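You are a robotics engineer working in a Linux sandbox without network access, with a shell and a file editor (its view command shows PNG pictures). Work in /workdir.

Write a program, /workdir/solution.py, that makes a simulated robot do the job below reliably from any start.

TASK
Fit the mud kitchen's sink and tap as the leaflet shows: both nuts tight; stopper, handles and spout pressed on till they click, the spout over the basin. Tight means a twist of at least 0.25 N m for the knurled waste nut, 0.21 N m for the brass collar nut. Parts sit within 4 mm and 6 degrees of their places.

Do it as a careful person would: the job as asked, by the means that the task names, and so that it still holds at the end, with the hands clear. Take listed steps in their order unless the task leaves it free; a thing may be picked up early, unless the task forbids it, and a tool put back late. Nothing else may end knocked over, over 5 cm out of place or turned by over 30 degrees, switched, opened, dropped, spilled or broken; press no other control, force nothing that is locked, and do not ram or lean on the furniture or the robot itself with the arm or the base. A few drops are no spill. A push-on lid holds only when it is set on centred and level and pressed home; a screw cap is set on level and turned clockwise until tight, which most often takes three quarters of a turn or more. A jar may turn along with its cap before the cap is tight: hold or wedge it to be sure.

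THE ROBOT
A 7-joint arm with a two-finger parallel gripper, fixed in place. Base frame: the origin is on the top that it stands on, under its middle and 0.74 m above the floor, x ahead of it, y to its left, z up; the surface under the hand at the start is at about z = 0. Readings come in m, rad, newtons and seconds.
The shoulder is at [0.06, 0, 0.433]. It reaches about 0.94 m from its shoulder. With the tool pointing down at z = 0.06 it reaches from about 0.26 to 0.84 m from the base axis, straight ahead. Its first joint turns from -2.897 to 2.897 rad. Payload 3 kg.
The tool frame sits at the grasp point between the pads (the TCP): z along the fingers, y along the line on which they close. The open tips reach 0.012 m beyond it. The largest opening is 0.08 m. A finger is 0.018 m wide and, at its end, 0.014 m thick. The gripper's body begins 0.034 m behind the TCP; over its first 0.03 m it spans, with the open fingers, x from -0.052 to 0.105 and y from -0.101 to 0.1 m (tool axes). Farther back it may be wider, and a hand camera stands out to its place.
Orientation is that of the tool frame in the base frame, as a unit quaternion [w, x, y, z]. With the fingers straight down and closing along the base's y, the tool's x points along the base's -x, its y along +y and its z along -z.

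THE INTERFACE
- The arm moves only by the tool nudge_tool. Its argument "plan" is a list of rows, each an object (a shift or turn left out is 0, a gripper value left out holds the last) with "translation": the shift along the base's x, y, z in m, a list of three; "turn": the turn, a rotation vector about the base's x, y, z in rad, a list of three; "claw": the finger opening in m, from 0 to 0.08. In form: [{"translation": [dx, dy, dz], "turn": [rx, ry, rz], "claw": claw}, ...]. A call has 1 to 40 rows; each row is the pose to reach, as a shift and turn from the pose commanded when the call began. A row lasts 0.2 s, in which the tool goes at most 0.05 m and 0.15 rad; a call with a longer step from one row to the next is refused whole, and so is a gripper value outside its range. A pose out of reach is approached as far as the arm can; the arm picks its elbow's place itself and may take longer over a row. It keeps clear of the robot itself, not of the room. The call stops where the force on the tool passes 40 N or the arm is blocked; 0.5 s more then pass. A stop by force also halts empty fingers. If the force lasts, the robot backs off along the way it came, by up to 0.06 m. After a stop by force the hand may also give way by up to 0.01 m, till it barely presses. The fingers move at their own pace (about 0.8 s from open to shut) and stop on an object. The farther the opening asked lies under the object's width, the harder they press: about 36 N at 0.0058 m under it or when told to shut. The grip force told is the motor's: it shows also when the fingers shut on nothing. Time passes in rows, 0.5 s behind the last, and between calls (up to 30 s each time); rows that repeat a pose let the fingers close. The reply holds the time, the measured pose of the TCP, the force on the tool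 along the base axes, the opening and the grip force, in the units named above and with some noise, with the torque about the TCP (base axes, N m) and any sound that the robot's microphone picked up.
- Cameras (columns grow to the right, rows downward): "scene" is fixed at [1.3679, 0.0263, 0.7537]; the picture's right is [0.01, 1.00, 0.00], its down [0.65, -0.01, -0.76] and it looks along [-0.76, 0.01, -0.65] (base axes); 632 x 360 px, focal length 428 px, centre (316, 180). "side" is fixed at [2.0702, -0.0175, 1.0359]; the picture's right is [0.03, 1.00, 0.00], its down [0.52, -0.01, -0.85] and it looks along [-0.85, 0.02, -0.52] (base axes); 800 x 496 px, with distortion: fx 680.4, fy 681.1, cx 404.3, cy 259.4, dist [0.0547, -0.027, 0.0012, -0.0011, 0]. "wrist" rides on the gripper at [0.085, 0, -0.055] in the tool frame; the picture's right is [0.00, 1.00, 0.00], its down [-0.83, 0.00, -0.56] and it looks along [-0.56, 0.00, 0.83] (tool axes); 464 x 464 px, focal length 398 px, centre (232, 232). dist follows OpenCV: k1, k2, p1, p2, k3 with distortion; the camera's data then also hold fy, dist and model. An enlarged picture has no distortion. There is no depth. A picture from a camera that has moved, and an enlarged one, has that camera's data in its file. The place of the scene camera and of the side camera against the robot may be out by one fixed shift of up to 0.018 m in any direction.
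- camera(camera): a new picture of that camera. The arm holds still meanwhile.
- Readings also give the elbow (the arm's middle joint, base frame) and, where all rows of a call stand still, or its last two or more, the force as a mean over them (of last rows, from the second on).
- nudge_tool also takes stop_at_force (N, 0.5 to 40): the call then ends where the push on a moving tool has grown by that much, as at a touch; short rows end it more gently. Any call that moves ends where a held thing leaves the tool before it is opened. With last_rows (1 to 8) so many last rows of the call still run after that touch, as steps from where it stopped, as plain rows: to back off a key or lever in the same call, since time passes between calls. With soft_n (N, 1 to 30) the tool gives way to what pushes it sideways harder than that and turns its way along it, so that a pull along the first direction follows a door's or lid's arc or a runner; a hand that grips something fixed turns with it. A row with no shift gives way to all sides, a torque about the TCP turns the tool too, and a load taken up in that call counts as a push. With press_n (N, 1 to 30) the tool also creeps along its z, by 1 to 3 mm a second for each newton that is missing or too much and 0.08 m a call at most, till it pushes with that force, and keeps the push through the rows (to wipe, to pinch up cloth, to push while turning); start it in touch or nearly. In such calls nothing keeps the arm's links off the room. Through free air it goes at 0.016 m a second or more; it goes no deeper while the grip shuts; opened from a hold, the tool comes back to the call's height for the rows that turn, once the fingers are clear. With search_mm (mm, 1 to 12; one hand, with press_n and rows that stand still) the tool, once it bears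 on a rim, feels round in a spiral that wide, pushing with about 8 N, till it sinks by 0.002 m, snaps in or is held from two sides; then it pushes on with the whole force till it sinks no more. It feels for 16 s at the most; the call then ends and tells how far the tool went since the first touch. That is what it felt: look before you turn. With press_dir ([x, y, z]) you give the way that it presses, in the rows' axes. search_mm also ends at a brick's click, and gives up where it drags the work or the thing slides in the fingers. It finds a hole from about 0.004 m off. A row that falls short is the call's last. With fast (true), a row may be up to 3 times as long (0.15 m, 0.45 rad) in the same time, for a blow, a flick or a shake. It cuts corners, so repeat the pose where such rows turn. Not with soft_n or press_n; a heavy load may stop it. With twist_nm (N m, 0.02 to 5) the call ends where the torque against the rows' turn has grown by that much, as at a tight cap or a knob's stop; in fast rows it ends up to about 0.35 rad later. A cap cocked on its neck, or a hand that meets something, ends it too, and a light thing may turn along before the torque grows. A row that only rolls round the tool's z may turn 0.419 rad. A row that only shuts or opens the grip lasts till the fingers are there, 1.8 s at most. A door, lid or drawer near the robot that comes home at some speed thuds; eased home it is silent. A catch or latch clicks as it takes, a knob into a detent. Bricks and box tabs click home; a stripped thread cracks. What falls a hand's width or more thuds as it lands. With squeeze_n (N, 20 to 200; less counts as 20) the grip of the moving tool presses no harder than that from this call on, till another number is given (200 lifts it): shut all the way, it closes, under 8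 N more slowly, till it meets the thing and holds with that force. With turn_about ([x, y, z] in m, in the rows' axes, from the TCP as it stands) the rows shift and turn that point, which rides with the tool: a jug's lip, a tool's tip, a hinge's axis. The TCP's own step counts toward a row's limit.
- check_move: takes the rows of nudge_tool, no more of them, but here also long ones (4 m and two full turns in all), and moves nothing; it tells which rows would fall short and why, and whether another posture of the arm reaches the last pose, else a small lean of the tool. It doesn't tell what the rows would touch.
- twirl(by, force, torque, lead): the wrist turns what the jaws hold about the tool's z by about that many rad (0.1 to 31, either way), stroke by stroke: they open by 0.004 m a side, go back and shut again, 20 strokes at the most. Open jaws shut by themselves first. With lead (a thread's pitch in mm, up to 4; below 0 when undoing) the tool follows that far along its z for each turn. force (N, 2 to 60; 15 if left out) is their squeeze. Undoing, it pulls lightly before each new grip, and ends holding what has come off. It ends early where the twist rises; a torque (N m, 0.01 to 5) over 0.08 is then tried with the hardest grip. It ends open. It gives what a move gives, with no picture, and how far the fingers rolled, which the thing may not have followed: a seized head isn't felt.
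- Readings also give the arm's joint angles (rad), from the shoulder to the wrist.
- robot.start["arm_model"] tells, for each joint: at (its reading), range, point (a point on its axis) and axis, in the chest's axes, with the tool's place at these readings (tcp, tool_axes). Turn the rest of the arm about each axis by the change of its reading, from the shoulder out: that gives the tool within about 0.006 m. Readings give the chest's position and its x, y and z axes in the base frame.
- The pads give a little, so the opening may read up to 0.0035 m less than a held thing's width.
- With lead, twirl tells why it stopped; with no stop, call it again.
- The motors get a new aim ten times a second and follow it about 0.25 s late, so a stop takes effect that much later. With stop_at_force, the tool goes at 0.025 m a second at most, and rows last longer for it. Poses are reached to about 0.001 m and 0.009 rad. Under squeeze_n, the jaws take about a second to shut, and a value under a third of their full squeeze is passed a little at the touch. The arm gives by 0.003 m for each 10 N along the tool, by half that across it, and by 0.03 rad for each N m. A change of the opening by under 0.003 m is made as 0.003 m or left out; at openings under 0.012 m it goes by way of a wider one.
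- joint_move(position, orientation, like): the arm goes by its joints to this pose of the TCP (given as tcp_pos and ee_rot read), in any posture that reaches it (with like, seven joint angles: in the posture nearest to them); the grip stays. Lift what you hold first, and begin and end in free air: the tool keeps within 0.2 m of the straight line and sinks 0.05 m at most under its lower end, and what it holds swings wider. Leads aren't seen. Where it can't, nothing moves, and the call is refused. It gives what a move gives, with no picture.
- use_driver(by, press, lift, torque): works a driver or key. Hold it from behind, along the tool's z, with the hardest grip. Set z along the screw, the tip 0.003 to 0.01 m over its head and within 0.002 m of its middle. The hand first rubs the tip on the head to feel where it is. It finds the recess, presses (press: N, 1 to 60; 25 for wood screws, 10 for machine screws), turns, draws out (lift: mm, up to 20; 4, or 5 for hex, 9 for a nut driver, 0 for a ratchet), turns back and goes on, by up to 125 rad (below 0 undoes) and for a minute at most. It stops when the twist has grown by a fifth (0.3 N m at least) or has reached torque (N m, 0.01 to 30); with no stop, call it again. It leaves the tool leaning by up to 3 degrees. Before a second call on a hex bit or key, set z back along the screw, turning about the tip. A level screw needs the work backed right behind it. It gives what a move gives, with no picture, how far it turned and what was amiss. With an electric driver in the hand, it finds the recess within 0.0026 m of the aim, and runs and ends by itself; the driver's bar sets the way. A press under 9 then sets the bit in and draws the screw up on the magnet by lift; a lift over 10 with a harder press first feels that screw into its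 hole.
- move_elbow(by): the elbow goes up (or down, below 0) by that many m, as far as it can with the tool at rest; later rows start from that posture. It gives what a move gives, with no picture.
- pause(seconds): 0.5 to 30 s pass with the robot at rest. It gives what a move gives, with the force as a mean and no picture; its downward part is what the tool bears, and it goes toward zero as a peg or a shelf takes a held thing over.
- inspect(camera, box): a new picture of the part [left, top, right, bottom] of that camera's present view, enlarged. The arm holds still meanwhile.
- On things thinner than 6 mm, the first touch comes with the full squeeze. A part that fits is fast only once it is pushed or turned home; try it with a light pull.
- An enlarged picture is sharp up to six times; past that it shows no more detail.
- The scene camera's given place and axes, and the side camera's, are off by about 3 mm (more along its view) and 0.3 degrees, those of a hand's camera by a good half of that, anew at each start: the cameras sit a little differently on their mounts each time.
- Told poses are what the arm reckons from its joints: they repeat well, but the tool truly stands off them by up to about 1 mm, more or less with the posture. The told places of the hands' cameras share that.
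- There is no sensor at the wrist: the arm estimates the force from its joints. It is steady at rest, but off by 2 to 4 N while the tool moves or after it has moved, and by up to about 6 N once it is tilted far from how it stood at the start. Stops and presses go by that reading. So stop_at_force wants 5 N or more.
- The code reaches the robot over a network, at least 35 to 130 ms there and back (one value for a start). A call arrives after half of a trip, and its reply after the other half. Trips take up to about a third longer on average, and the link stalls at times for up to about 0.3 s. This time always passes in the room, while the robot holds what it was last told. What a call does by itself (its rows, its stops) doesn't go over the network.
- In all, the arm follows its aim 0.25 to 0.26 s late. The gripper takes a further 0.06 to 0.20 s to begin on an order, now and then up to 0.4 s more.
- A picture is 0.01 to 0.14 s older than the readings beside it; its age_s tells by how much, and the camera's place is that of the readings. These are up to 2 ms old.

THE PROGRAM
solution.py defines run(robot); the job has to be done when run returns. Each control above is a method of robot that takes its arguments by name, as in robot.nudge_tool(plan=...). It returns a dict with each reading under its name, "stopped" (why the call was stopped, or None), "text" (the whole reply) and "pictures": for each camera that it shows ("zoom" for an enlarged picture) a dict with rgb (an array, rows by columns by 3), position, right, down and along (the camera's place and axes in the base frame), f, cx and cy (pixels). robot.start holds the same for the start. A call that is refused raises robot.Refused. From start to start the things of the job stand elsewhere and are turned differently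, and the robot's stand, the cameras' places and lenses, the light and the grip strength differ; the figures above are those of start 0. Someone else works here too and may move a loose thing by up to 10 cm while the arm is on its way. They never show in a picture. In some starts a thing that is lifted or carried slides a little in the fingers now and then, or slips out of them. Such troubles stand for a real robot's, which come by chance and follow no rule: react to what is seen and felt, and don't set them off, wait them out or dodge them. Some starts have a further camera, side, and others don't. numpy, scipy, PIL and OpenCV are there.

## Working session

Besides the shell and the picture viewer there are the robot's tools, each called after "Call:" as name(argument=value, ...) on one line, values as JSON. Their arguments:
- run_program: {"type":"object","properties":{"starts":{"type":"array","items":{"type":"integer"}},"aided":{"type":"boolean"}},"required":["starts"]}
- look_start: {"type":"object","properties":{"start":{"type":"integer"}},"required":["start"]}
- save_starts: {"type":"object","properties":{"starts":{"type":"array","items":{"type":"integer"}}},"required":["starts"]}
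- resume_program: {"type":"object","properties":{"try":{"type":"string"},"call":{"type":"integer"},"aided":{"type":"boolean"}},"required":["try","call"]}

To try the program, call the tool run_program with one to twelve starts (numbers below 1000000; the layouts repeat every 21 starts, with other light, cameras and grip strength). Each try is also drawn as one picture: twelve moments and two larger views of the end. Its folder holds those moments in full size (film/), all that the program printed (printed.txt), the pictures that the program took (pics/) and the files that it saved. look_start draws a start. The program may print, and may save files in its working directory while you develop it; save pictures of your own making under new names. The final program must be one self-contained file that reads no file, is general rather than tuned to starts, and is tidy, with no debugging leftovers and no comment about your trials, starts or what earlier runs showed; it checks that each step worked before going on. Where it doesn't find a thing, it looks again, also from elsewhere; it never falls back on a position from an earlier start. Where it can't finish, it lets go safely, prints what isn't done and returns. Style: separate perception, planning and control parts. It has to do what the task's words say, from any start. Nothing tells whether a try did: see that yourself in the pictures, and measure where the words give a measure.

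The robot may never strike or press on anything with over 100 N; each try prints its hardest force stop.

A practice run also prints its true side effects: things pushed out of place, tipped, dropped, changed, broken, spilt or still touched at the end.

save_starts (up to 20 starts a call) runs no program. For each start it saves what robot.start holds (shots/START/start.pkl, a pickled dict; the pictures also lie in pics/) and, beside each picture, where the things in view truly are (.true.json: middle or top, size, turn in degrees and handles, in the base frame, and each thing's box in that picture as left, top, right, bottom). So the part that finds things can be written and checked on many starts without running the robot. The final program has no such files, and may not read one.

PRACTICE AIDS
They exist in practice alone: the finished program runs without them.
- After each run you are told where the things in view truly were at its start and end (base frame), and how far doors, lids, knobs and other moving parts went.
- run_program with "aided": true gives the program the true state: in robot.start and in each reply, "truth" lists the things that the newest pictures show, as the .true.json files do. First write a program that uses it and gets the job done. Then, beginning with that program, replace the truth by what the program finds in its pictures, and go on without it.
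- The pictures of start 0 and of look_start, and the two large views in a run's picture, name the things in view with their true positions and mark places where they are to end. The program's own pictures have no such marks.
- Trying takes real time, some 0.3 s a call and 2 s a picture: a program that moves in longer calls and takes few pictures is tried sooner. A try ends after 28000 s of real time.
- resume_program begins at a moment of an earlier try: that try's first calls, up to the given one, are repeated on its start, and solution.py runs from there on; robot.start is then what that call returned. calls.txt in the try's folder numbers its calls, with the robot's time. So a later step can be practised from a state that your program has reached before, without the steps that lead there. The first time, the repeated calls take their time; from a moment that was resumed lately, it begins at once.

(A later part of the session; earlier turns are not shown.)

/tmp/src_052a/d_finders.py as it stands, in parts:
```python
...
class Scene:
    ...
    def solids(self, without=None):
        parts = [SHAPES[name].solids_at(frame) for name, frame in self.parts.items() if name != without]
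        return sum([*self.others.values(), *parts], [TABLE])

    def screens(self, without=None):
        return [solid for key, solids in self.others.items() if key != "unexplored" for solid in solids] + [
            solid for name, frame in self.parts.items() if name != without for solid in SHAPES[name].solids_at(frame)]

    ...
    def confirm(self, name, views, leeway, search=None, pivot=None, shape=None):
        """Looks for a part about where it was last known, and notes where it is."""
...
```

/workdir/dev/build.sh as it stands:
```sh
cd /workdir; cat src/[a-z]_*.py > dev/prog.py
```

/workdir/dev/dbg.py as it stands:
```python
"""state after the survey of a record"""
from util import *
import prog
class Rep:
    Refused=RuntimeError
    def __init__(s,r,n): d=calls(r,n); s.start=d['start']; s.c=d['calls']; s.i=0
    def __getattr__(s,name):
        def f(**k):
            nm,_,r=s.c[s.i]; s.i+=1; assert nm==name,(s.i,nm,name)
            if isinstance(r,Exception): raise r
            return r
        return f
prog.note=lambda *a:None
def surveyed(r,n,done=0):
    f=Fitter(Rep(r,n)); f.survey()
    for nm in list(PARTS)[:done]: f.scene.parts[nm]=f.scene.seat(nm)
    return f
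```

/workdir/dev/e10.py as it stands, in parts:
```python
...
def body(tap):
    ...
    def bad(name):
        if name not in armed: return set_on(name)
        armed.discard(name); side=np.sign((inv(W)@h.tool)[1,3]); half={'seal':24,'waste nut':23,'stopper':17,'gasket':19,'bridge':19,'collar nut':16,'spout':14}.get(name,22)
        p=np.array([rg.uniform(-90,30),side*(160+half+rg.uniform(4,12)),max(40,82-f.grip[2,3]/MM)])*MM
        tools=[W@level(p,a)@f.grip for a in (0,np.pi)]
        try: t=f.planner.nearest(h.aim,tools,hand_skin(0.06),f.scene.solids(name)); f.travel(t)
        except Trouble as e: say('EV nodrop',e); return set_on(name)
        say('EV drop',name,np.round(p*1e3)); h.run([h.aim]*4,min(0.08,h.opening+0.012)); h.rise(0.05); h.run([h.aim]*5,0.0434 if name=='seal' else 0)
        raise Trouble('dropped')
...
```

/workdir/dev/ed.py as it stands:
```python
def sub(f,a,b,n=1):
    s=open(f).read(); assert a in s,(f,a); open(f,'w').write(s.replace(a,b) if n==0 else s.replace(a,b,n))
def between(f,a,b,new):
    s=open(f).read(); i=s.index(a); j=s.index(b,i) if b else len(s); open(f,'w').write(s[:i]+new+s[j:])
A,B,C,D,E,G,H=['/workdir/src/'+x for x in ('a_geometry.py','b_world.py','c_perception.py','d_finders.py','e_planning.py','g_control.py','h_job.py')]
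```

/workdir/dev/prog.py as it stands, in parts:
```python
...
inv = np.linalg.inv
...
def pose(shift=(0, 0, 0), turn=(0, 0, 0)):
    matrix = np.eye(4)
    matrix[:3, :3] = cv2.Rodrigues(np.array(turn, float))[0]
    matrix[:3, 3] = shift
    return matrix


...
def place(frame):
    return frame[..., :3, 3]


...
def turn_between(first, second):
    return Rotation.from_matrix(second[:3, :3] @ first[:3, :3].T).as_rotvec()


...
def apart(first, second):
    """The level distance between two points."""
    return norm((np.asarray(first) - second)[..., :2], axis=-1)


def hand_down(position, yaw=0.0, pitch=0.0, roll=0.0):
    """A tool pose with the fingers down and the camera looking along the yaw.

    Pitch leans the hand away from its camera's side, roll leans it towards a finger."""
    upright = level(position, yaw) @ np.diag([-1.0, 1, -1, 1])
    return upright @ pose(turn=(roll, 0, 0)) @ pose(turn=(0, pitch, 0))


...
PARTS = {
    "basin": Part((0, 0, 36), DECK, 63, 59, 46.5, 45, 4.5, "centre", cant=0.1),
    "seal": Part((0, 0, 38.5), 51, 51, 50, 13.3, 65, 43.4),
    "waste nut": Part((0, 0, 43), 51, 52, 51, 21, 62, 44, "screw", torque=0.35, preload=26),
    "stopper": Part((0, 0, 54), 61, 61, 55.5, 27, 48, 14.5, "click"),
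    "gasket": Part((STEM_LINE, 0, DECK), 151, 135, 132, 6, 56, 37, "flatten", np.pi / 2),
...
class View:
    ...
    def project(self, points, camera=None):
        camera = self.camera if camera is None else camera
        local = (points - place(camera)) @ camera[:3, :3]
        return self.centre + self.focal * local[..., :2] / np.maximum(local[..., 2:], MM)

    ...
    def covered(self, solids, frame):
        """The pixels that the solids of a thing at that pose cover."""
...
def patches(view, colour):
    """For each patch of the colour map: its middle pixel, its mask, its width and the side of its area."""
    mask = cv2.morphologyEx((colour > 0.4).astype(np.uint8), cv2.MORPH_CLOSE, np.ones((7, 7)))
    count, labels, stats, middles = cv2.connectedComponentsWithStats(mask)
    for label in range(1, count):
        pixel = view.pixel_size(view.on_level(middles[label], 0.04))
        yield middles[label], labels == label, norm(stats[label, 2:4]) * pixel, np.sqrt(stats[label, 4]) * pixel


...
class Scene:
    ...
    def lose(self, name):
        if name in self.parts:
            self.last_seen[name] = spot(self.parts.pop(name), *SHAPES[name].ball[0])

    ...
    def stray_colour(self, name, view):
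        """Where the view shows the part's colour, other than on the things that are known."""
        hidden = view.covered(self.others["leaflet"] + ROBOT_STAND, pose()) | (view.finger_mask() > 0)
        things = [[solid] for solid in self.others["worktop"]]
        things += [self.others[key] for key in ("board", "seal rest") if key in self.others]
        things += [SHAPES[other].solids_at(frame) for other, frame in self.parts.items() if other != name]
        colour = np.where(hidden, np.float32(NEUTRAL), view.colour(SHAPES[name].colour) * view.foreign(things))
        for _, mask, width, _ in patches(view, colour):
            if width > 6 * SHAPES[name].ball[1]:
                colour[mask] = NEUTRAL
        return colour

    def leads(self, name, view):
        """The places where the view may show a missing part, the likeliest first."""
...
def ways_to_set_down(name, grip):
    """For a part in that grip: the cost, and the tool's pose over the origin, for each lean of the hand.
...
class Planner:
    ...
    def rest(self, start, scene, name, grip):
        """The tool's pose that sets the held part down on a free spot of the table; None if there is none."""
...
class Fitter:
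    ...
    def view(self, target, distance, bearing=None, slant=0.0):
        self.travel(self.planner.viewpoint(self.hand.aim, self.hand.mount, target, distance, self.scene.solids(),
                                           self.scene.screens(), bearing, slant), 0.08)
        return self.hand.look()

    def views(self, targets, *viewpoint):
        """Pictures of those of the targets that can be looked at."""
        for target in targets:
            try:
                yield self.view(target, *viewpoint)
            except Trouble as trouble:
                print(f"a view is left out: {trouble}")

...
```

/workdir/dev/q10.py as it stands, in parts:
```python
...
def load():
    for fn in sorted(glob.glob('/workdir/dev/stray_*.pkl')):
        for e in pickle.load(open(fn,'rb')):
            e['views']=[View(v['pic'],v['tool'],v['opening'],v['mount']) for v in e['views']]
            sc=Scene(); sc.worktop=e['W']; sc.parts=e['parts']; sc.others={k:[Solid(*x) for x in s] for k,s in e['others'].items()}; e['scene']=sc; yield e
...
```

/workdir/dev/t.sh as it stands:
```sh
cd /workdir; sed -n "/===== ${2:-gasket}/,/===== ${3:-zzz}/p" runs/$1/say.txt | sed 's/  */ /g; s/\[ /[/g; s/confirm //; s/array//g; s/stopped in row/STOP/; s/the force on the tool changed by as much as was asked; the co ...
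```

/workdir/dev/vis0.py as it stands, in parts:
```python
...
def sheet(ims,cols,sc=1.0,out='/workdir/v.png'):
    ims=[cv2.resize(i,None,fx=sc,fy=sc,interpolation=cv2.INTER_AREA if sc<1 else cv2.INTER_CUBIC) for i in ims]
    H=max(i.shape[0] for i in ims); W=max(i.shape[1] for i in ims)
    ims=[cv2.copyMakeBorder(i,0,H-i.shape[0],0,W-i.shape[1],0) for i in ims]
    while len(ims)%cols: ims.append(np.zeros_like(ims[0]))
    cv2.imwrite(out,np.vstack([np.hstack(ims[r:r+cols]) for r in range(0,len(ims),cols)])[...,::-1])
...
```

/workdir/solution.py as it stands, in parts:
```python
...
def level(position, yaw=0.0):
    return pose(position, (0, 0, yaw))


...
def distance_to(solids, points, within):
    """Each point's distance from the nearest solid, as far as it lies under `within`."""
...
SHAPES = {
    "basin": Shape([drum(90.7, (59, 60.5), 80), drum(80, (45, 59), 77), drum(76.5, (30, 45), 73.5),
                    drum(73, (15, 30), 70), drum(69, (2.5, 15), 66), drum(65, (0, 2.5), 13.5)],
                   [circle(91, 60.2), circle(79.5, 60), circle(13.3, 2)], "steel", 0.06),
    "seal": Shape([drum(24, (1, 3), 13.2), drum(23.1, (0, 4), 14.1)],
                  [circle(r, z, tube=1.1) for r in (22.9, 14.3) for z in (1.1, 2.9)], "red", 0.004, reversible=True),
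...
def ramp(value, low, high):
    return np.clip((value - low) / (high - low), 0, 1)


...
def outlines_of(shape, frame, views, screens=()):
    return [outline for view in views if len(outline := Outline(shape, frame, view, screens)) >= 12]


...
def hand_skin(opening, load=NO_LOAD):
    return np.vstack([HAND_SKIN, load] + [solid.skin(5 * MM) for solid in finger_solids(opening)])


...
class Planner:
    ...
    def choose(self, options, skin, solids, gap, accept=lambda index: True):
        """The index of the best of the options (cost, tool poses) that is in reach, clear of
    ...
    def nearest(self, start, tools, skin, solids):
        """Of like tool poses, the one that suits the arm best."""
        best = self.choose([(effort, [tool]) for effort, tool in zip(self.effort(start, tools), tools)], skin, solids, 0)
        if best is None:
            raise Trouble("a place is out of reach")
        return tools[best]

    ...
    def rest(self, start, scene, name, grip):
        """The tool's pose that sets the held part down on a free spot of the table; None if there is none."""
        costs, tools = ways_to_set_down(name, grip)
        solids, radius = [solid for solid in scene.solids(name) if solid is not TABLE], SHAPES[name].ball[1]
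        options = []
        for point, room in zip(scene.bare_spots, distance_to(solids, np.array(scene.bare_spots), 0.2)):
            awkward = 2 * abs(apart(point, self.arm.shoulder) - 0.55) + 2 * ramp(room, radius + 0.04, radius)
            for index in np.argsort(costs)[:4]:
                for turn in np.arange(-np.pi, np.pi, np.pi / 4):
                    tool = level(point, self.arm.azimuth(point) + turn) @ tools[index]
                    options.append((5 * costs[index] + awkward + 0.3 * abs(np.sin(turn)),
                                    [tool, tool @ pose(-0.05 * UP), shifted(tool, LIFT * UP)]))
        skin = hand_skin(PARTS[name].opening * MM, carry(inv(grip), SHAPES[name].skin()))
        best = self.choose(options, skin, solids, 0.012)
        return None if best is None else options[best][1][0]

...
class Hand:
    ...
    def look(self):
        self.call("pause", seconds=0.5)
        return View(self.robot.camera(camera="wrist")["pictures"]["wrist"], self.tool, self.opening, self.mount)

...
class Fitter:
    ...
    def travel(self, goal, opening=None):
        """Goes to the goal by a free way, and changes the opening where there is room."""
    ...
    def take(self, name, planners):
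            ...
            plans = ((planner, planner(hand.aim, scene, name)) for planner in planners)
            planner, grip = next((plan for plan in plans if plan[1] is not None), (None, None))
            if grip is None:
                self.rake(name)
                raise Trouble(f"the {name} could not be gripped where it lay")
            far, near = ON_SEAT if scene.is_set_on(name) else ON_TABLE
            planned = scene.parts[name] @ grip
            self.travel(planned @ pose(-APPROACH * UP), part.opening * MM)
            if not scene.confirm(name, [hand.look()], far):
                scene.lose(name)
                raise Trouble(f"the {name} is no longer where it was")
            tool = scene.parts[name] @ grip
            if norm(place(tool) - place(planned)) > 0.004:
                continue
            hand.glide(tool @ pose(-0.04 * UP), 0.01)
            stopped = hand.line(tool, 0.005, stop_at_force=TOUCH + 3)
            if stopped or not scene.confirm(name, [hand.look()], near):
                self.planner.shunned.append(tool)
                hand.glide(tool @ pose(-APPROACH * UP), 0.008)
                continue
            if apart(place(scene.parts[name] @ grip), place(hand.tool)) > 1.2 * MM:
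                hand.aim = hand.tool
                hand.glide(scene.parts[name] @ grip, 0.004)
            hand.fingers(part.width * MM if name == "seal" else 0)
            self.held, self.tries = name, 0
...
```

```bash
cd /workdir; cat src/c_perception.py
```

```text
# ======================================================================================
# Perception
# ======================================================================================

def ramp(value, low, high):
    return np.clip((value - low) / (high - low), 0, 1)


class View:
    """A wrist picture with the tool's pose; `mount` is the camera's pose on the tool."""

    def __init__(self, picture, tool, opening, mount):
        self.rgb = picture["rgb"]
        self.focal, self.centre = picture["f"], np.array([picture["cx"], picture["cy"]])
        self.tool, self.opening, self.camera = tool, opening, tool @ mount
        self.size = np.array(self.rgb.shape[1::-1])
        self.tone = cv2.GaussianBlur(np.log(self.rgb.astype(np.float32) + 25), (0, 0), 0.7)

    def project(self, points, camera=None):
        camera = self.camera if camera is None else camera
        local = (points - place(camera)) @ camera[:3, :3]
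        return self.centre + self.focal * local[..., :2] / np.maximum(local[..., 2:], MM)

    def holds(self, pixels, border=3):
        return ((pixels > border) & (pixels < self.size - border)).all(-1)

    def on_level(self, pixels, height):
        """The points at that height which the pixels show."""
        rays = np.insert((pixels - self.centre) / self.focal, 2, 1, axis=-1) @ self.camera[:3, :3].T
        return place(self.camera) + rays * (height - self.camera[2, 3]) / np.minimum(rays[..., 2:], -0.1)

    def pixel_size(self, points):
        return norm(points - place(self.camera), axis=-1) / self.focal

    @staticmethod
    def sample(image, pixels):
        """The image's values at a two-dimensional array of pixel places."""
        return cv2.remap(image, (pixels - 0.5).astype(np.float32), None, cv2.INTER_LINEAR,
                         borderMode=cv2.BORDER_REPLICATE)

    def sees(self, points, solids):
        """Which of the points lie in the picture and are not hidden by solids or fingers."""
        rays = unit(place(self.camera) - points)
        steps = np.r_[0, 0.5, np.arange(2, 30, 2), np.arange(30, 150, 4)] * MM
        way = points[:, None] + steps[:, None] * rays[:, None]
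        hidden = (distance_to(solids, way, MM) < -0.2 * MM).any(1)
        pixels = self.project(points)
        return self.holds(pixels) & ~hidden & (self.sample(self.finger_mask(), pixels[None])[0] < 0.1)

    def covered(self, solids, frame):
        """The pixels that the solids of a thing at that pose cover."""
        mask = np.zeros(self.rgb.shape[:2], np.uint8)
        for solid in solids:
            corners = carry(frame, solid.corners())
            if carry(inv(self.camera), corners)[:, 2].min() > 0:
                cv2.fillConvexPoly(mask, cv2.convexHull(self.project(corners).clip(-9000, 9000).astype(np.int32)), 1)
        return cv2.dilate(mask, np.ones((5, 5))) > 0

    def foreign(self, things):
        """How much each pixel differs from the usual tone of the known thing that it shows, from 0 to 1."""
        tone = self.tone - 0.85 * self.tone.mean(-1, keepdims=True)
        result, left = np.ones(tone.shape[:2], np.float32), np.ones(tone.shape[:2], bool)
        for solids in sorted(things, key=lambda solids: -max(solid.corners()[:, 2].max() for solid in solids)):
            area = self.covered(solids, pose()) & left
            if area.any():
                result[area] = ramp(norm(tone[area] - np.median(tone[area], 0), axis=1), 0.1, 0.22)
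                left &= ~area
        return result

    def finger_mask(self):
        return self.covered(finger_solids(self.opening), self.tool).astype(np.float32)

    def colour(self, name):
        """How well each pixel matches the named colour, from 0 to 1."""
        rgb = cv2.GaussianBlur(self.rgb.astype(np.float32), (0, 0), 0.6) + 8
        red, blue = np.log(rgb[..., 0] / rgb[..., 1]), np.log(rgb[..., 2] / rgb[..., 1])
        bright = rgb.max(-1)
        plain = ramp(red, -0.42, -0.22) * ramp(red, 0.4, 0.2) * ramp(np.abs(blue), 0.36, 0.2)
        return {
            "red": lambda: ramp(red, 0.45, 0.7),
            "blue": lambda: ramp(blue, 0.22, 0.42),
            "brass": lambda: ramp(blue, -0.2, -0.55) * ramp(red, 0.65, 0.45),
            "steel": lambda: plain * ramp(bright, 45, 75),
            "black": lambda: ramp(red, -0.45, -0.25) * ramp(red, 0.45, 0.25) * ramp(bright, 85, 60),
            "no table": lambda: 1 - self.colour("table"),
            "table": lambda: ramp(red, -0.2, -0.4) * ramp(blue, 0.36, 0.22),
        }[name]().astype(np.float32)


class Outline:
    """The edges of a shape that one view shows, when the shape stands about at a pose."""

    def __init__(self, shape, frame, view, screens=()):
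        rows = np.vstack(shape.edges)
        points, ways, tube = rows[:, :3], rows[:, 3:6], rows[:, 6:]
        side = tube * unit(np.cross(ways, points - place(inv(frame) @ view.camera)))
        both = tube[:, 0] > 0
        points = np.vstack([points + side, (points - side)[both]])
        ways = np.vstack([ways, ways[both]])
        seen = view.sees(carry(frame, points), shape.solids_at(frame) + list(screens))
        self.view, self.points, self.ways = view, points[seen], ways[seen]

    def __len__(self):
        return len(self.points)

    def pixels(self, frame):
        return self.view.project(carry(frame, self.points))

    def normals(self, frame):
        along = unit(self.view.project(carry(frame, self.points + 0.1 * MM * self.ways)) - self.pixels(frame))
        return along[..., ::-1] * (-1, 1)

    def strength(self, frames, gap):
        """How clearly each point lies on an edge (0 to 1), for each of a stack of poses."""
        pixels, normals = self.pixels(frames), gap * self.normals(frames)
        step = norm(self.view.sample(self.view.tone, pixels + normals)
                    - self.view.sample(self.view.tone, pixels - normals), axis=-1)
        return step ** 2 / (step ** 2 + EDGE_STEP ** 2)

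    def match(self, frame, reach):
        """For each point the best edge within `reach` pixels: its place, normal and weight."""
        pixels, normals = self.pixels(frame), self.normals(frame)
        offsets = np.arange(-reach - 2, reach + 2.1, 0.5)
        profile = self.view.sample(self.view.tone, pixels[:, None] + offsets[:, None] * normals[:, None])
        slope = 6 * norm(gaussian_filter1d(profile, 1.2, axis=1, order=1, mode="nearest"), axis=-1)
        peaks = (slope[:, 1:-1] > slope[:, :-2]) & (slope[:, 1:-1] >= slope[:, 2:])
        merit = peaks * np.sqrt(slope[:, 1:-1]) * np.exp(-(offsets[1:-1] / reach) ** 2)
        rows, best = np.arange(len(self)), merit.argmax(1) + 1
        left, peak, right = (slope[rows, best + k] for k in (-1, 0, 1))
        offset = offsets[best] + (0.25 * (left - right) / np.minimum(left - 2 * peak + right, -1e-6)).clip(-0.5, 0.5)
        weight = peaks[rows, best - 1] * peak ** 2 / (peak ** 2 + EDGE_STEP ** 2)
        return pixels + offset[:, None] * normals, normals, weight


EDGE_STEP = 0.15          # the change of log colour across an edge that counts as half clear
DOUBT = 0.04              # a pose away from the expected one has to fit better by this much


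def outlines_of(shape, frame, views, screens=()):
    return [outline for view in views if len(outline := Outline(shape, frame, view, screens)) >= 12]


def moved(frame, pivot, change):
    """The frame after a shift and a turn (six numbers) in the pivot's axes, about its origin."""
    return pivot @ pose(change[:3], change[3:]) @ inv(pivot) @ frame


def refine(shape, frame, views, leeway, pivot, screens=(), reaches=(6, 4, 2.5, 2)):
    """Draws the shape's edges onto the pictures' edges.

    `leeway` says how far it may well shift and turn in the pivot's axes. Returns the pose
    and the share of its edges that the pictures bear out."""
    leeway = np.asarray(leeway, float)
    free = np.flatnonzero(leeway)
    scaled, support = np.zeros(len(free)), 0.0

    def frame_at(values):
        change = np.zeros(6)
        change[free] = values * leeway[free]
        return moved(frame, pivot, change)

    outlines = outlines_of(shape, frame, views, screens)
    if not outlines:
        return frame, 0.0
    for reach in reaches:
        found = [outline.match(frame_at(scaled), reach) for outline in outlines]
        targets, normals, weights = (np.concatenate(column) for column in zip(*found))

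        def misses(values):
            pixels = np.concatenate([outline.pixels(frame_at(values)) for outline in outlines])
            return ((pixels - targets) * normals).sum(1)

        slopes = np.array([(misses(scaled + 0.01 * e) - misses(scaled)) / 0.01 for e in np.eye(len(free))])
        for _ in range(3):
            miss = misses(scaled)
            trust = weights / (1 + (miss / (0.4 * reach)) ** 2) ** 2 * 30 * len(outlines) / len(miss)
            scaled = scaled - np.linalg.solve((slopes * trust) @ slopes.T + np.eye(len(free)),
                                              (slopes * trust) @ miss + scaled)
        support = np.mean(weights * ramp(np.abs(misses(scaled)), 2.5, 1.2))
    return frame_at(scaled), support


def climb(merit, frames, pivot, spread, shares, tries=50):
    """Moves each of the poses uphill by random steps about the pivot, which is given in their frame.

    The steps are the spread times one share after another. Returns the poses, the best first."""
    random, rows = np.random.default_rng(0), np.arange(len(frames))
    for share in shares:
        steps = random.normal(size=(tries, 6)) * spread * share
        steps[0] = 0
        tried = frames[:, None] @ (pivot @ poses(steps) @ inv(pivot))
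        merits = merit(tried.reshape(-1, 4, 4), share).reshape(-1, tries)
        frames = tried[rows, merits.argmax(1)]
    return frames[np.argsort(-merits.max(1))]


def distinct(frames, alike, count):
    """The first few of the poses of which no two are alike."""
    chosen = []
    for frame in frames:
        if not any(alike(frame, other) for other in chosen):
            chosen.append(frame)
        if len(chosen) == count:
            break
    return np.array(chosen)


def fit(shape, frame, views, leeway, pivot=None, screens=(), search=None):
    """Like `refine`, after a search among the poses out to `search` either way."""
    pivot = level(place(frame), yaw_of(frame)) if pivot is None else pivot
    search = np.asarray(leeway if search is None else search, float)
    outlines = outlines_of(shape, frame, views, screens)
    if not outlines:
        return frame, 0.0
    points = outlines[0].points
    pixel = outlines[0].view.pixel_size(carry(frame, points.mean(0)))[0]
    frames = pivot @ poses(np.random.default_rng(0).uniform(-search, search, (2000, 6))) @ inv(pivot) @ frame
    span = np.median(norm(outlines[0].pixels(frames) - outlines[0].pixels(frame), axis=-1))

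    def merit(stack, share):
        return sum(outline.strength(stack, np.clip(share * span, 1.2, 5)).mean(1) for outline in outlines)

    def alike(first, second):
        return norm(carry(first, points) - carry(second, points), axis=1).mean() < 2 * pixel

    frames = distinct(frames[np.argsort(-merit(frames, 0.2))], alike, 12)
    frames = climb(merit, frames, inv(frame) @ pivot, search, np.geomspace(0.2, 0.02, 8))
    unmoved, support = refine(shape, frame, views, leeway, pivot, screens, (3, 2.5, 2))
    results = [refine(shape, start, views, leeway, pivot, screens, (3, 2.5, 2))
               for start in distinct(frames, alike, 4)]
    best, most = max(results, key=lambda result: result[1])
    return (unmoved, support) if most < support + DOUBT else refine(shape, best, views, leeway, pivot, screens, (2.5, 2))
```

```bash
cd /workdir/dev; cat > q27.py <<'EOF'
from dbg import *
r,n,name=int(sys.argv[1]),int(sys.argv[2]),sys.argv[3]
f=surveyed(r,n,list(PARTS).index(name)); sc=f.scene; Vs={v.n:v for v in views(r,n,f.hand.mount)}; ims=[]
sc.lose(name)
for c in sys.argv[4:]:
    v=Vs[int(c)]; col=sc.stray_colour(name,v); im=v.rgb.copy()
    for i,p in enumerate(sc.leads(name,v)):
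        u=v.project(p); cv2.putText(im,str(i),tuple(u.astype(int).tolist()),0,0.8,(255,0,255),2); print(c,i,(p*1e3).round())
    ims+=[im,np.repeat((col*255).astype(np.uint8)[...,None],3,2)]
sheet(ims,4,0.85)
EOF
python q27.py 52 0 spout 680 684 700 704
```

```text
684 0 [404.  97. 102.]
684 1 [449. 396.   9.]
684 2 [438.  28. 102.]
700 0 [407. 326.  10.]
700 1 [481. 225.  54.]
```

View /workdir/v.png

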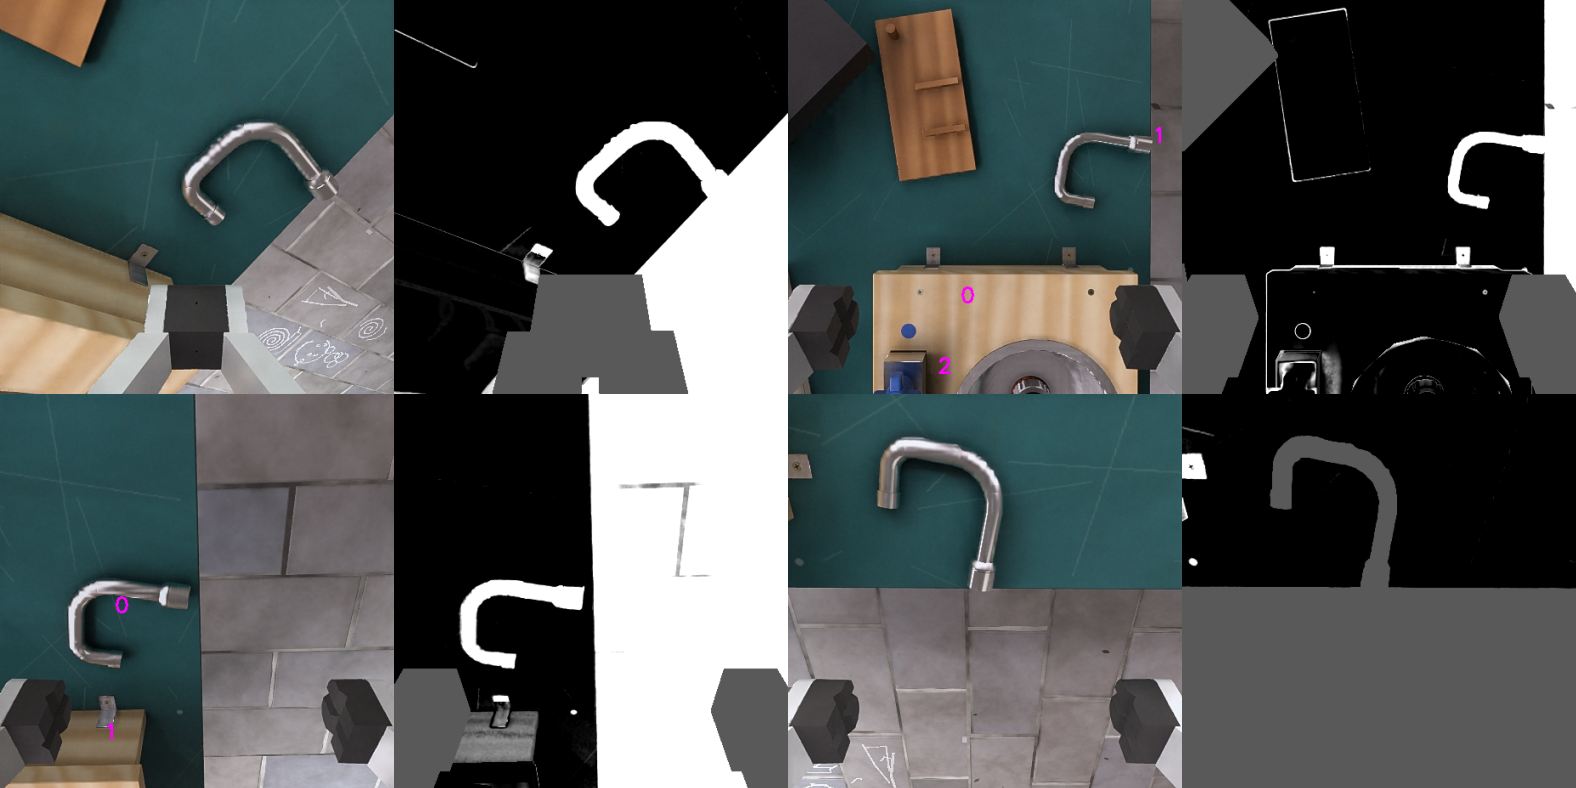

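```bash
cd /workdir/dev; cat > /tmp/e.py <<'EOF'
from ed import *
sub(C,'''    def colour(self, name):
''','''    def table_mask(self):
        """The pixels within the table's outline."""
        table = cv2.morphologyEx((self.colour("table") > 0.5).astype(np.uint8), cv2.MORPH_OPEN, np.ones((9, 9)))
        if table.any():
            cv2.fillConvexPoly(table, cv2.convexHull(cv2.findNonZero(table)), 1)
        return table > 0

    def colour(self, name):
''')
sub(D,'''    mask = cv2.morphologyEx((colour > 0.4).astype(np.uint8), cv2.MORPH_CLOSE, np.ones((7, 7)))
''','''    mask = cv2.morphologyEx((colour > 0.4).astype(np.uint8), cv2.MORPH_OPEN, np.ones((3, 3)))
    mask = cv2.morphologyEx(mask, cv2.MORPH_CLOSE, np.ones((7, 7)))
''')
sub(D,'''        things = [[solid] for solid in self.others["worktop"]]
''','''        hidden |= ~view.table_mask() & ~view.covered(self.others["worktop"], pose())
        things = [[solid] for solid in self.others["worktop"]]
''')
EOF
PYTHONPATH=. python /tmp/e.py; sh build.sh; python q27.py 52 0 spout 680 684 700 704; cat q22.py | head -40; cd ..; sh dev/t.sh 052_start4 stopper gasket | sed -n '14,60p'
```

```text
680 0 [404. 315.  10.]
684 0 [418. 162.  70.]
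684 1 [409. 323.   9.]
684 2 [439.  28. 102.]
700 0 [407. 326.  10.]
700 1 [481. 225.  57.]
704 0 [406. 312.  10.]
from util import *
def data(runs):
    out=[]
    for r,n in runs:
        d=calls(r,n); K=Kinematics(d['start']); last=d['start']
        for i,(nm,k,rep) in enumerate(d['calls']):
            if nm=='nudge_tool' and isinstance(rep,dict) and len(k)==1 and len(k['plan'])>=8 and not rep['stopped']:
                T0=tool_pose(last); tools=[]
                for row in k['plan']:
                    T=pose(turn=row['turn'])@T0; T[:3,3]=place(T0)+row['translation']; tools.append(T)
                out.append((K,(r,n,i+1),np.array(last['joint angles']),T0,tools,np.array(rep['joint angles'])))
            if isinstance(rep,dict) and 'joint angles' in rep: last=rep
    return out
def track(K,q,T0,tools,W=np.ones(7),damp=1e-3,rot=1.0,k=0,rest=None,sub=2):
    q=q.copy(); prev=T0
    for T1 in tools:
        for s in range(1,sub+1):
            T=blend(prev,T1,s/sub)
            for it in range(3):
                F,ax,pt=K.forward(q[None]); F,ax,pt=F[0],ax[0],pt[0]
                e=np.r_[place(T)-place(F),rot*turn_between(F,T)]
                J=np.c_[np.cross(ax,place(F)-pt),rot*ax].T
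                P=(W[:,None]*J.T)@np.linalg.inv(J@(W[:,None]*J.T)+damp*np.eye(6))
                dq=P@e
                if k and it==0: dq+=(np.eye(7)-P@J)@(k*(rest(q)-q))
                q=np.clip(q+dq,K.limits[:,0],K.limits[:,1])
        prev=T1
    return q
if __name__=='__main__':
    D=data([(51,18),(51,12),(47,15)]); print(len(D))
    for K,id_,q0,T0,tools,q1 in D[:22]+[x for x in D if x[1]==(51,18,195)]:
        q=track(K,q0,T0,tools); print(id_,len(tools),'q3 %.2f -> %.2f model %.2f'%(q0[2],q1[2],q[2]),'err',np.round(q-q1,2))
 136 5 t323 [374.3 -587.2 132.6] F [1.4, 0.7, 0.1] w 0.0 
# dropped; trying again
 137 9 {'saf': 28} t326 [374.4 -587.4 173.5] F [-0.2, 0.6, -0.1] w 0.0 
# the stopper is not in the fingers
 140 12 t330 [334.3 -600.7 355.4] F [1.7, 0.1, -0.9] w 0.0799 
 143 7 t334 [415.6 -587.9 148. ] F [-1.0, 0.4, -1.2] w 0.0799 
 144 1 t335 [424.8 -583.4 131.3] F [-0.3, 1.7, 0.6] w 0.0799 
 147 1 t338 [424.6 -582.5 141.2] F [0.1, 0.8, -0.1] w 0.0799 
 148 32 t345 [409.2 -589.3 160.7] F [-0.3, 0.4, -0.4] w 0.0799 
 149 2 t346 [408.9 -588.7 132. ] F [0.6, 1.2, -0.5] w 0.0799 
 152 40 t356 [402.2 -604.6 131.1] F [1.0, 0.1, 0.0] w 0.0799 
 153 1 t357 [402.1 -606. 131.3] F [0.9, 0.1, 0.8] w 0.0799 
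* 155 stray stopper 0.64 mid [404.4 -590.3 12.8] tilt 120 true [407.0, -590.0, 13.0] tilt 119
 156 1 t379 [402.1 -606. 131.1] F [0.8, 0.4, 0.6] w 0.0799 
 157 28 t385 [392.5 -594.3 247.6] F [0.9, 0.7, -0.1] w 0.0041 
 158 7 t387 [404.8 -594.4 153.6] F [-0.1, 1.5, 0.4] w 0.0041 
 159 4 t389 [401.1 -589.2 85. ] F [0.0, 0.4, 0.2] w 0.0041 
 160 15 {'saf': 7} t393 [401.3 -590.6 43.5] F [-0.3, 0.2, 3.3] w 0.0041 
 161 24 {'press_n': 8, 'press_dir': [-0.0, -0.0, -1.0]} t398 [366.3 -650.2 18.8] F [0.8, 1.9, -0.1] w 0.0041 
 162 6 t400 [366.5 -650.5 59.8] F [0.9, 0.9, -0.2] w 0.0041 
# the stopper could not be gripped where it lay; trying again
 163 8 {'saf': 28} t402 [366.7 -649.9 99.9] F [1.0, 0.3, -1.4] w 0.0041 
 164 14 t406 [330.6 -664.7 354.8] F [1.9, 1.4, -0.8] w 0.0799 
 167 7 t409 [413.1 -624.3 147.9] F [0.8, 1.0, 0.3] w 0.0799 
 168 1 t410 [421. -616.6 131.2] F [0.7, 1.3, 0.2] w 0.0799 
 171 36 t419 [401.4 -605.4 130.3] F [0.3, 1.8, 0.5] w 0.0799 
 172 2 t420 [399. -605. 131.] F [0.8, -0.6, 0.2] w 0.0799 
 173 8 t422 [391.6 -601.6 131.3] F [0.8, -0.5, -0.4] w 0.0799 
 176 40 t432 [390.4 -625.4 127.4] F [0.0, 0.4, 0.5] w 0.0799 
 177 8 t435 [390.1 -633.5 129.9] F [-0.8, 2.6, 0.7] w 0.0799 
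 178 1 t436 [390.3 -635.1 131.2] F [-0.2, 0.1, 0.6] w 0.0799 
 179 joint 0 t437 [389.9 -635.5 131.3] F [0.4, 1.0, -0.6] w 0.0799 
* 181 stray stopper 0.74 mid [403.4 -621.4 12.6] tilt 118 true [405.0, -621.0, 13.0] tilt 119
 182 7 t458 [401.4 -631.3 86.2] F [0.5, 1.7, 0.4] w 0.0481 
 183 2 t460 [403.9 -629.5 75.7] F [-0.1, 1.3, 0.5] w 0.0481 
* 185 stopper sup 0.74 col 0.75 [393.5 -615.2 19.4] d [1.3 1.2 0. ] r [0. 0. -0.026]
 186 3 t462 [405.2 -629. 55.2] F [0.0, 1.1, 0.4] w 0.0481 
 187 8 {'saf': 10} t464 [405.6 -629.2 15.8] F [-0.6, -0.1, -0.7] w 0.0481 
* 189 stopper sup 0.64 col 0.91 [394.3 -616. 19.4] d [1.1 -0.4 0. ] r [0. -0. 0.012]
 190 4 t467 [405.6 -629.1 15.5] F [-0.6, -0.2, -0.8] w 0.0303 
 191 6 t469 [404.9 -629.3 55.2] F [0.8, 0.4, -2.1] w 0.0303 
# there is no room to set the stopper down; trying again
 192 9 {'saf': 28} t473 [405.2 -629.6 95.2] F [1.0, -0.4, -1.5] w 0.0303 
* 194 stopper sup 0.76 col 0.91 [395.6 -616.5 99.8] d [0.1 -1.7 -1. ] r [0.017 -0.128 0.019]
# there is no room to set the stopper down; trying again
 195 9 {'saf': 28} t478 [405. -629. 135.1] F [1.1, 0.6, -0.8] w 0.0303 
* 197 stopper sup 0.75 col 0.90 [395.4 -616. 139.6] d [0.1 -1.6 -1. ] r [0.038 -0.176 0.046]
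```

View /workdir/v.png

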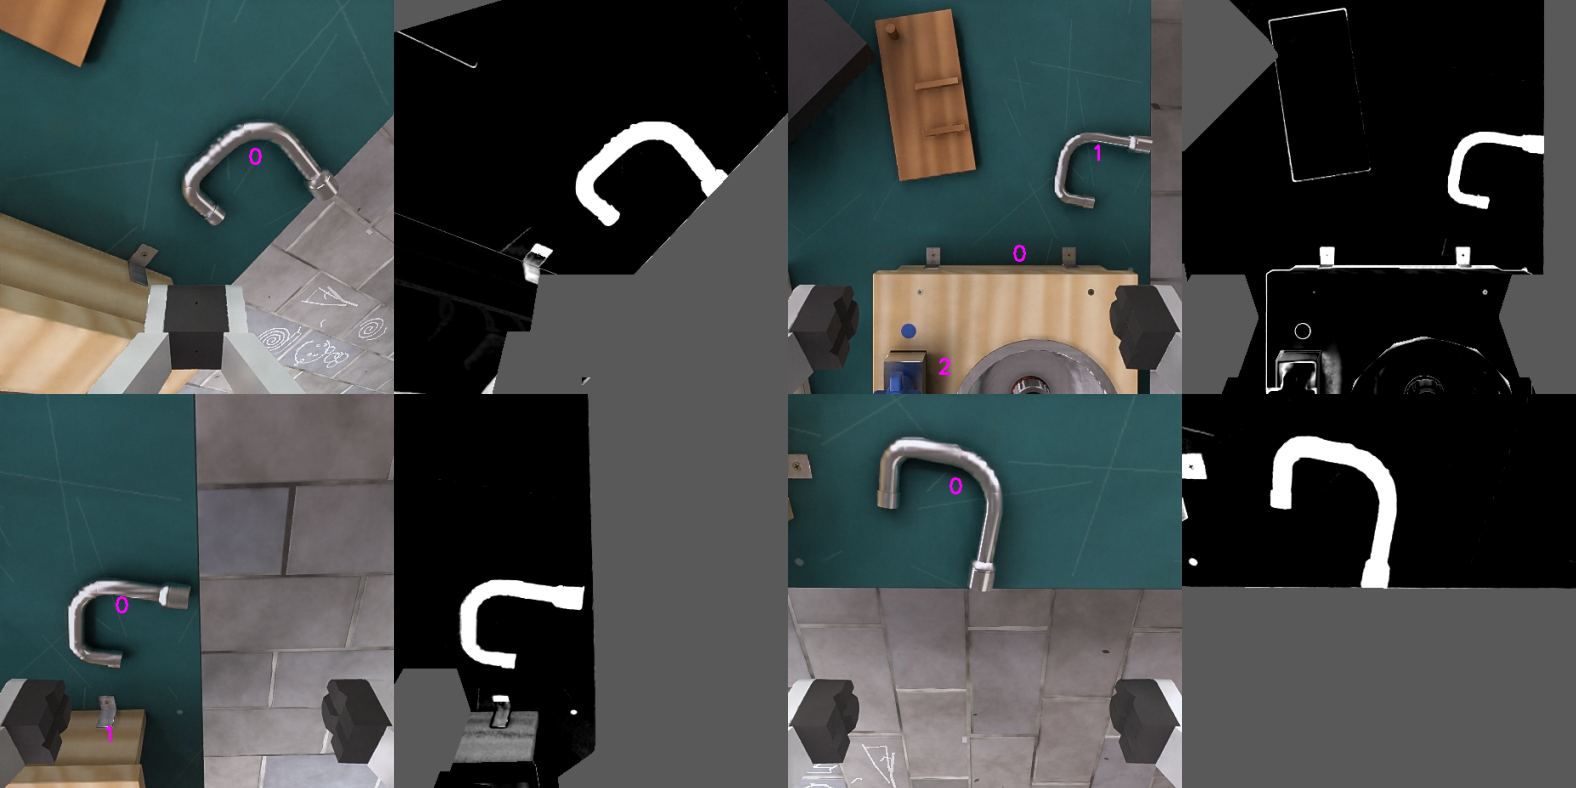

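```bash
cd /workdir/dev; cat > q28.py <<'EOF'
from dbg import *
f=surveyed(52,4,3); sc=f.scene; pl=f.planner; name='stopper'
N=pickle.load(open('/workdir/runs/052_start4/notes.pkl','rb')); Vs={v.n:v for v in views(52,4,f.hand.mount)}
for c in (189,194,197):
    fr=[e for e in N if e[0]==c][0][2]; grip=inv(fr)@Vs[c].tool; sc.parts[name]=fr
    costs,tools=ways_to_set_down(name,grip); k=np.argsort(costs)[:6]
    print(c,'grip',place(grip)*1e3,[(round(costs[i],2),np.round(turn_between(hand_down((0,0,0)),tools[i]),2).tolist()) for i in k])
    print(pl.rest(Vs[c].tool,sc,name,grip) is not None)
print([(np.round(p,2).tolist(),round(apart(p,pl.arm.shoulder),2)) for p in sc.bare_spots])
EOF
python q28.py; cd ..;  sh dev/t.sh 052_start4 'collar nut' 'red handle' | sed -n '44,70p'
```

```text
189 grip [ 3.87  6.61 15.94] [(np.float64(1.42), [-0.23, 0.99, -0.12]), (np.float64(1.49), [-0.23, 0.9, -0.11]), (np.float64(1.55), [-0.24, 0.8, -0.1]), (np.float64(1.6), [0.0, 1.0, 0.0]), (np.float64(1.61), [-0.24, 0.7, -0.09]), (np.float64(1.64), [0.0, 0.9, 0.0])]
False
194 grip [ 3.89  7.45 14.63] [(np.float64(1.48), [-0.23, 0.99, -0.12]), (np.float64(1.55), [-0.23, 0.9, -0.11]), (np.float64(1.61), [-0.24, 0.8, -0.1]), (np.float64(1.66), [0.0, 1.0, 0.0]), (np.float64(1.68), [-0.24, 0.7, -0.09]), (np.float64(1.7), [0.0, 0.9, 0.0])]
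False
197 grip [ 4.32  7.18 14.63] [(np.float64(1.48), [-0.23, 0.99, -0.12]), (np.float64(1.55), [-0.23, 0.9, -0.11]), (np.float64(1.62), [-0.24, 0.8, -0.1]), (np.float64(1.66), [0.0, 1.0, 0.0]), (np.float64(1.69), [-0.24, 0.7, -0.09]), (np.float64(1.7), [0.0, 0.9, 0.0])]
False
[([0.44, -0.76, -0.0], np.float64(0.85)), ([0.17, -0.68, 0.0], np.float64(0.69)), ([0.26, -0.72, 0.0], np.float64(0.75)), ([0.42, -0.14, 0.0], np.float64(0.39)), ([0.56, -0.22, 0.0], np.float64(0.54)), ([0.5, -0.09, 0.0], np.float64(0.45)), ([0.48, -0.01, 0.0], np.float64(0.42))]
 430 3 t908 [429.2 -192.4 49.8] F [2.1, 1.9, 0.3] w 0.05 
 431 8 {'saf': 10} t910 [430.8 -214.8 17. ] F [-0.2, 0.6, 0.1] w 0.05 
* 433 collar nut sup 0.00 col 0.00 [431.1 -214.8 0. ] d [0. 0. 0.] r [0. 0. 0.]
 434 8 t914 [428.4 -180.8 66.6] F [2.4, 0.5, -0.8] w 0.05 
 435 2 t920 [427.6 -183.9 68. ] F [0.8, 0.1, 0.2] w 0.05 
 436 4 t921 [436.4 -192.2 75.4] F [0.5, -0.4, 0.7] w 0.05 
* 438 collar nut sup 0.86 col 0.99 [430.9 -214.7 0. ] d [0. -0.2 0. ] r [0. 0. -0.]
 439 2 t924 [434.3 -199.9 57.2] F [2.3, 0.4, 0.0] w 0.05 
 440 8 {'saf': 10} t926 [431.3 -214.7 20.6] F [1.1, -0.6, 1.3] w 0.05 
* 442 collar nut sup 0.00 col 0.00 [430.9 -214.7 0. ] d [0. 0. 0.] r [0. 0. 0.]
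 443 8 t929 [436.3 -191.9 75.9] F [1.3, 1.1, 0.0] w 0.05 
 444 5 t936 [436. -178.3 60.3] F [0.7, 1.1, 0.8] w 0.05 
 445 1 t937 [437. -176.3 59. ] F [1.2, -1.0, 0.8] w 0.05 
 446 1 t938 [438.3 -173.5 58.3] F [1.4, -0.5, -0.6] w 0.05 
* 448 collar nut sup 0.83 col 1.00 [431.5 -215.2 0. ] d [0.2 0.7 0. ] r [0. 0. -0.]
 449 3 t941 [436.5 -188.3 45. ] F [0.9, -0.1, 0.4] w 0.05 
 450 8 {'saf': 10} t943 [430.3 -216.2 17.3] F [2.3, -0.1, -1.4] w 0.05 
* 452 collar nut sup 0.82 col 1.00 [431.4 -214.8 0. ] d [-0.3 -0.2 0. ] r [0. 0. -0.]
 453 1 t945 [431.9 -214.4 16.2] F [2.2, 0.1, -1.2] w 0.05 
 454 4 t947 [431.9 -214.5 16.3] F [2.3, -0.1, -1.1] w 0.0303 
 455 6 t949 [431.5 -214.6 56.6] F [0.7, -0.3, -1.0] w 0.0303 
* 457 collar nut sup 0.85 col 0.97 [432.9 -215.2 41.1] d [0.3 -1.5 -0.4] r [-0.006 -0.012 0.029]
# no way is free; trying again
 458 8 {'saf': 28} t955 [431.7 -214.9 96.8] F [1.0, -0.5, -0.7] w 0.0303 
* 460 collar nut sup 0.90 col 0.96 [432.8 -215.6 81.1] d [0.6 -1.5 -0.4] r [-0.015 0.005 0.028]
 461 13 t961 [334.8 -369.8 197.9] F [1.1, 0.2, -0.1] w 0.0303 
 462 5 t962 [296.6 -399.1 181.3] F [1.1, 1.0, -0.6] w 0.0303 
```

```bash
cd /workdir/dev; cat > /tmp/e.py <<'EOF'
from ed import *
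sub(E,'''        options = []
        for point, room in zip(scene.bare_spots, distance_to(solids, np.array(scene.bare_spots), 0.2)):
            awkward = 2 * abs(apart(point, self.arm.shoulder) - 0.55) + 2 * ramp(room, radius + 0.04, radius)
            for index in np.argsort(costs)[:4]:
''','''        points = np.mean(list(itertools.combinations_with_replacement(scene.bare_spots, 2)), 1)
        rooms = distance_to(solids, points, 0.2)
        awkwardness = 2 * np.abs(apart(points, self.arm.shoulder) - 0.55) + 2 * ramp(rooms, radius + 0.06, radius)
        options = []
        for awkward, point in sorted(zip(awkwardness + (rooms < radius), points), key=lambda pair: pair[0])[:8]:
            for index in np.argsort(costs)[[0, 1, 3, 7, 15, 31]]:
''')
sub(H,'''            if not scene.confirm(name, [hand.look()], far):''','''            if not scene.is_still_there(name, hand.look(), far):''')
sub(H,'''            if stopped or not scene.confirm(name, [hand.look()], near):''','''            if stopped or not scene.is_still_there(name, hand.look(), near):''')
open(D,'a').write('''
    def is_still_there(self, name, view, leeway):
        """A view in which something stands before the part says nothing against it."""
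        hidden = not outlines_of(SHAPES[name], self.parts[name], [view], self.screens(name))
        return hidden or self.confirm(name, [view], leeway)
''')
sub('e10.py','''        tools=[W@level(p,a)@f.grip for a in (0,np.pi)]
        try: t=f.planner.nearest(h.aim,tools,hand_skin(0.06),f.scene.solids(name)); f.travel(t)
''','''        tools=[W@level(p+(0,0,dz),a)@f.grip for dz in (0,.015,.03,.05) for a in (np.arange(0,6.2,np.pi/4) if name=='seal' else (0,np.pi))]
        try: t=tools[f.planner.choose([(30*t[2,3],[t]) for t in tools],hand_skin(h.opening+.012),f.scene.solids(name),0.002)]; f.travel(t)
''')
sub('e10.py','except Trouble as e: say','except (Trouble,TypeError) as e: say')
EOF
PYTHONPATH=. python /tmp/e.py; sh build.sh; tail -c 400 ../src/d_finders.py; time python q28.py | grep -v grip; cd ..; sh dev/mk.sh e10; echo "SEED=2; NAMES=list(PARTS)[:6]; DROPS=['seal','waste nut','stopper','gasket','bridge']" >> solution.py
```

```text
  # glare may hide the colour
            return False
        self.parts[name] = frame
        return True

    def is_still_there(self, name, view, leeway):
        """A view in which something stands before the part says nothing against it."""
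        hidden = not outlines_of(SHAPES[name], self.parts[name], [view], self.screens(name))
        return hidden or self.confirm(name, [view], leeway)
True
True
True
[([0.44, -0.76, -0.0], np.float64(0.85)), ([0.17, -0.68, 0.0], np.float64(0.69)), ([0.26, -0.72, 0.0], np.float64(0.75)), ([0.42, -0.14, 0.0], np.float64(0.39)), ([0.56, -0.22, 0.0], np.float64(0.54)), ([0.5, -0.09, 0.0], np.float64(0.45)), ([0.48, -0.01, 0.0], np.float64(0.42))]
real	0m42.026s
user	0m41.769s
sys	0m1.970s
```

Call:
run_program(starts=[5,9], aided=true)

```text
start 5: the program ran to its end; ended at 1742 s after 661 calls; force stops 0; side effects: none; picture: runs/053_start5/film.png
truly, at the start (base frame, m): small steel basin middle [0.809, -0.123, 0.031], turned 140.0 degrees; red waste seal middle [0.63, -0.234, 0.018], turned 142.0 degrees; black tap gasket middle [0.276, 0.191, 0.023], turned 137.0 degrees; chrome tap bridge middle [0.348, 0.246, 0.01], turned 128.0 degrees; knurled waste nut middle [0.611, -0.369, 0.009], turned 125.0 degrees; black sink stopper middle [0.834, -0.338, 0.015], turned 131.0 degrees; brass collar nut middle [0.51, 0.267, 0.007], turned 162.0 degrees; red tap handle middle [0.419, 0.359, 0.013], turned 107.0 degrees; blue tap handle middle [0.321, 0.379, 0.013], turned 179.0 degrees; swan neck spout middle [0.2, 0.195, 0.069], turned 47.0 degrees; tap parts board middle [0.247, 0.189, 0.015], turned 137.0 degrees
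truly, at the end (base frame, m): small steel basin middle [0.554, 0.059, 0.067], turned -170.0 degrees; red waste seal middle [0.554, 0.06, 0.041], turned -151.0 degrees; black tap gasket middle [0.459, -0.037, 0.097], turned 135.0 degrees; chrome tap bridge middle [0.409, 0.181, 0.01], turned 49.0 degrees; knurled waste nut middle [0.554, 0.06, 0.052], turned -135.0 degrees; black sink stopper middle [0.554, 0.06, 0.069], turned -113.0 degrees; brass collar nut middle [0.527, 0.286, 0.007], turned 145.0 degrees; red tap handle middle [0.419, 0.359, 0.013], turned 107.0 degrees; blue tap handle middle [0.321, 0.379, 0.013], turned 179.0 degrees; swan neck spout middle [0.2, 0.195, 0.069], turned 47.0 degrees; tap parts board middle [0.247, 0.189, 0.015], turned 137.0 degrees

start 9: the program ran to its end; ended at 1748 s after 545 calls; force stops 1, the hardest at 48 N; side effects: none; picture: runs/053_start9/film.png
truly, at the start (base frame, m): small steel basin middle [0.455, -0.648, 0.031], turned 69.0 degrees; red waste seal middle [0.278, -0.625, 0.018], turned 85.0 degrees; black tap gasket middle [0.3, -0.027, 0.023], turned 74.0 degrees; chrome tap bridge middle [0.414, -0.081, 0.01], turned 79.0 degrees; knurled waste nut middle [0.245, -0.708, 0.009], turned 86.0 degrees; black sink stopper middle [0.301, -0.777, 0.015], turned 90.0 degrees; brass collar nut middle [0.528, -0.109, 0.007], turned 110.0 degrees; red tap handle middle [0.512, -0.027, 0.013], turned 64.0 degrees; blue tap handle middle [0.445, 0.057, 0.013], turned 149.0 degrees; swan neck spout middle [0.269, 0.044, 0.069], turned -16.0 degrees; leaflet middle [0.06, -0.384, 0.133], turned 77.0 degrees; ribbed seal rest middle [0.278, -0.625, 0.008], turned 85.0 degrees
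truly, at the end (base frame, m): small steel basin middle [0.435, -0.348, 0.067], turned 115.0 degrees; red waste seal middle [0.434, -0.35, 0.041], turned 22.0 degrees; black tap gasket middle [0.437, -0.156, 0.003], turned 8.0 degrees; chrome tap bridge middle [0.363, -0.166, 0.015], turned 180.0 degrees; knurled waste nut middle [0.434, -0.35, 0.052], turned 18.0 degrees; black sink stopper middle [0.434, -0.35, 0.069], turned -38.0 degrees; brass collar nut middle [0.528, -0.109, 0.007], turned 110.0 degrees; red tap handle middle [0.512, -0.027, 0.013], turned 64.0 degrees; blue tap handle middle [0.445, 0.057, 0.013], turned 149.0 degrees; swan neck spout middle [0.269, 0.044, 0.069], turned -16.0 degrees; tap parts board middle [0.285, -0.002, 0.015], turned 74.0 degrees; leaflet middle [0.06, -0.384, 0.133], turned 77.0 degrees
```

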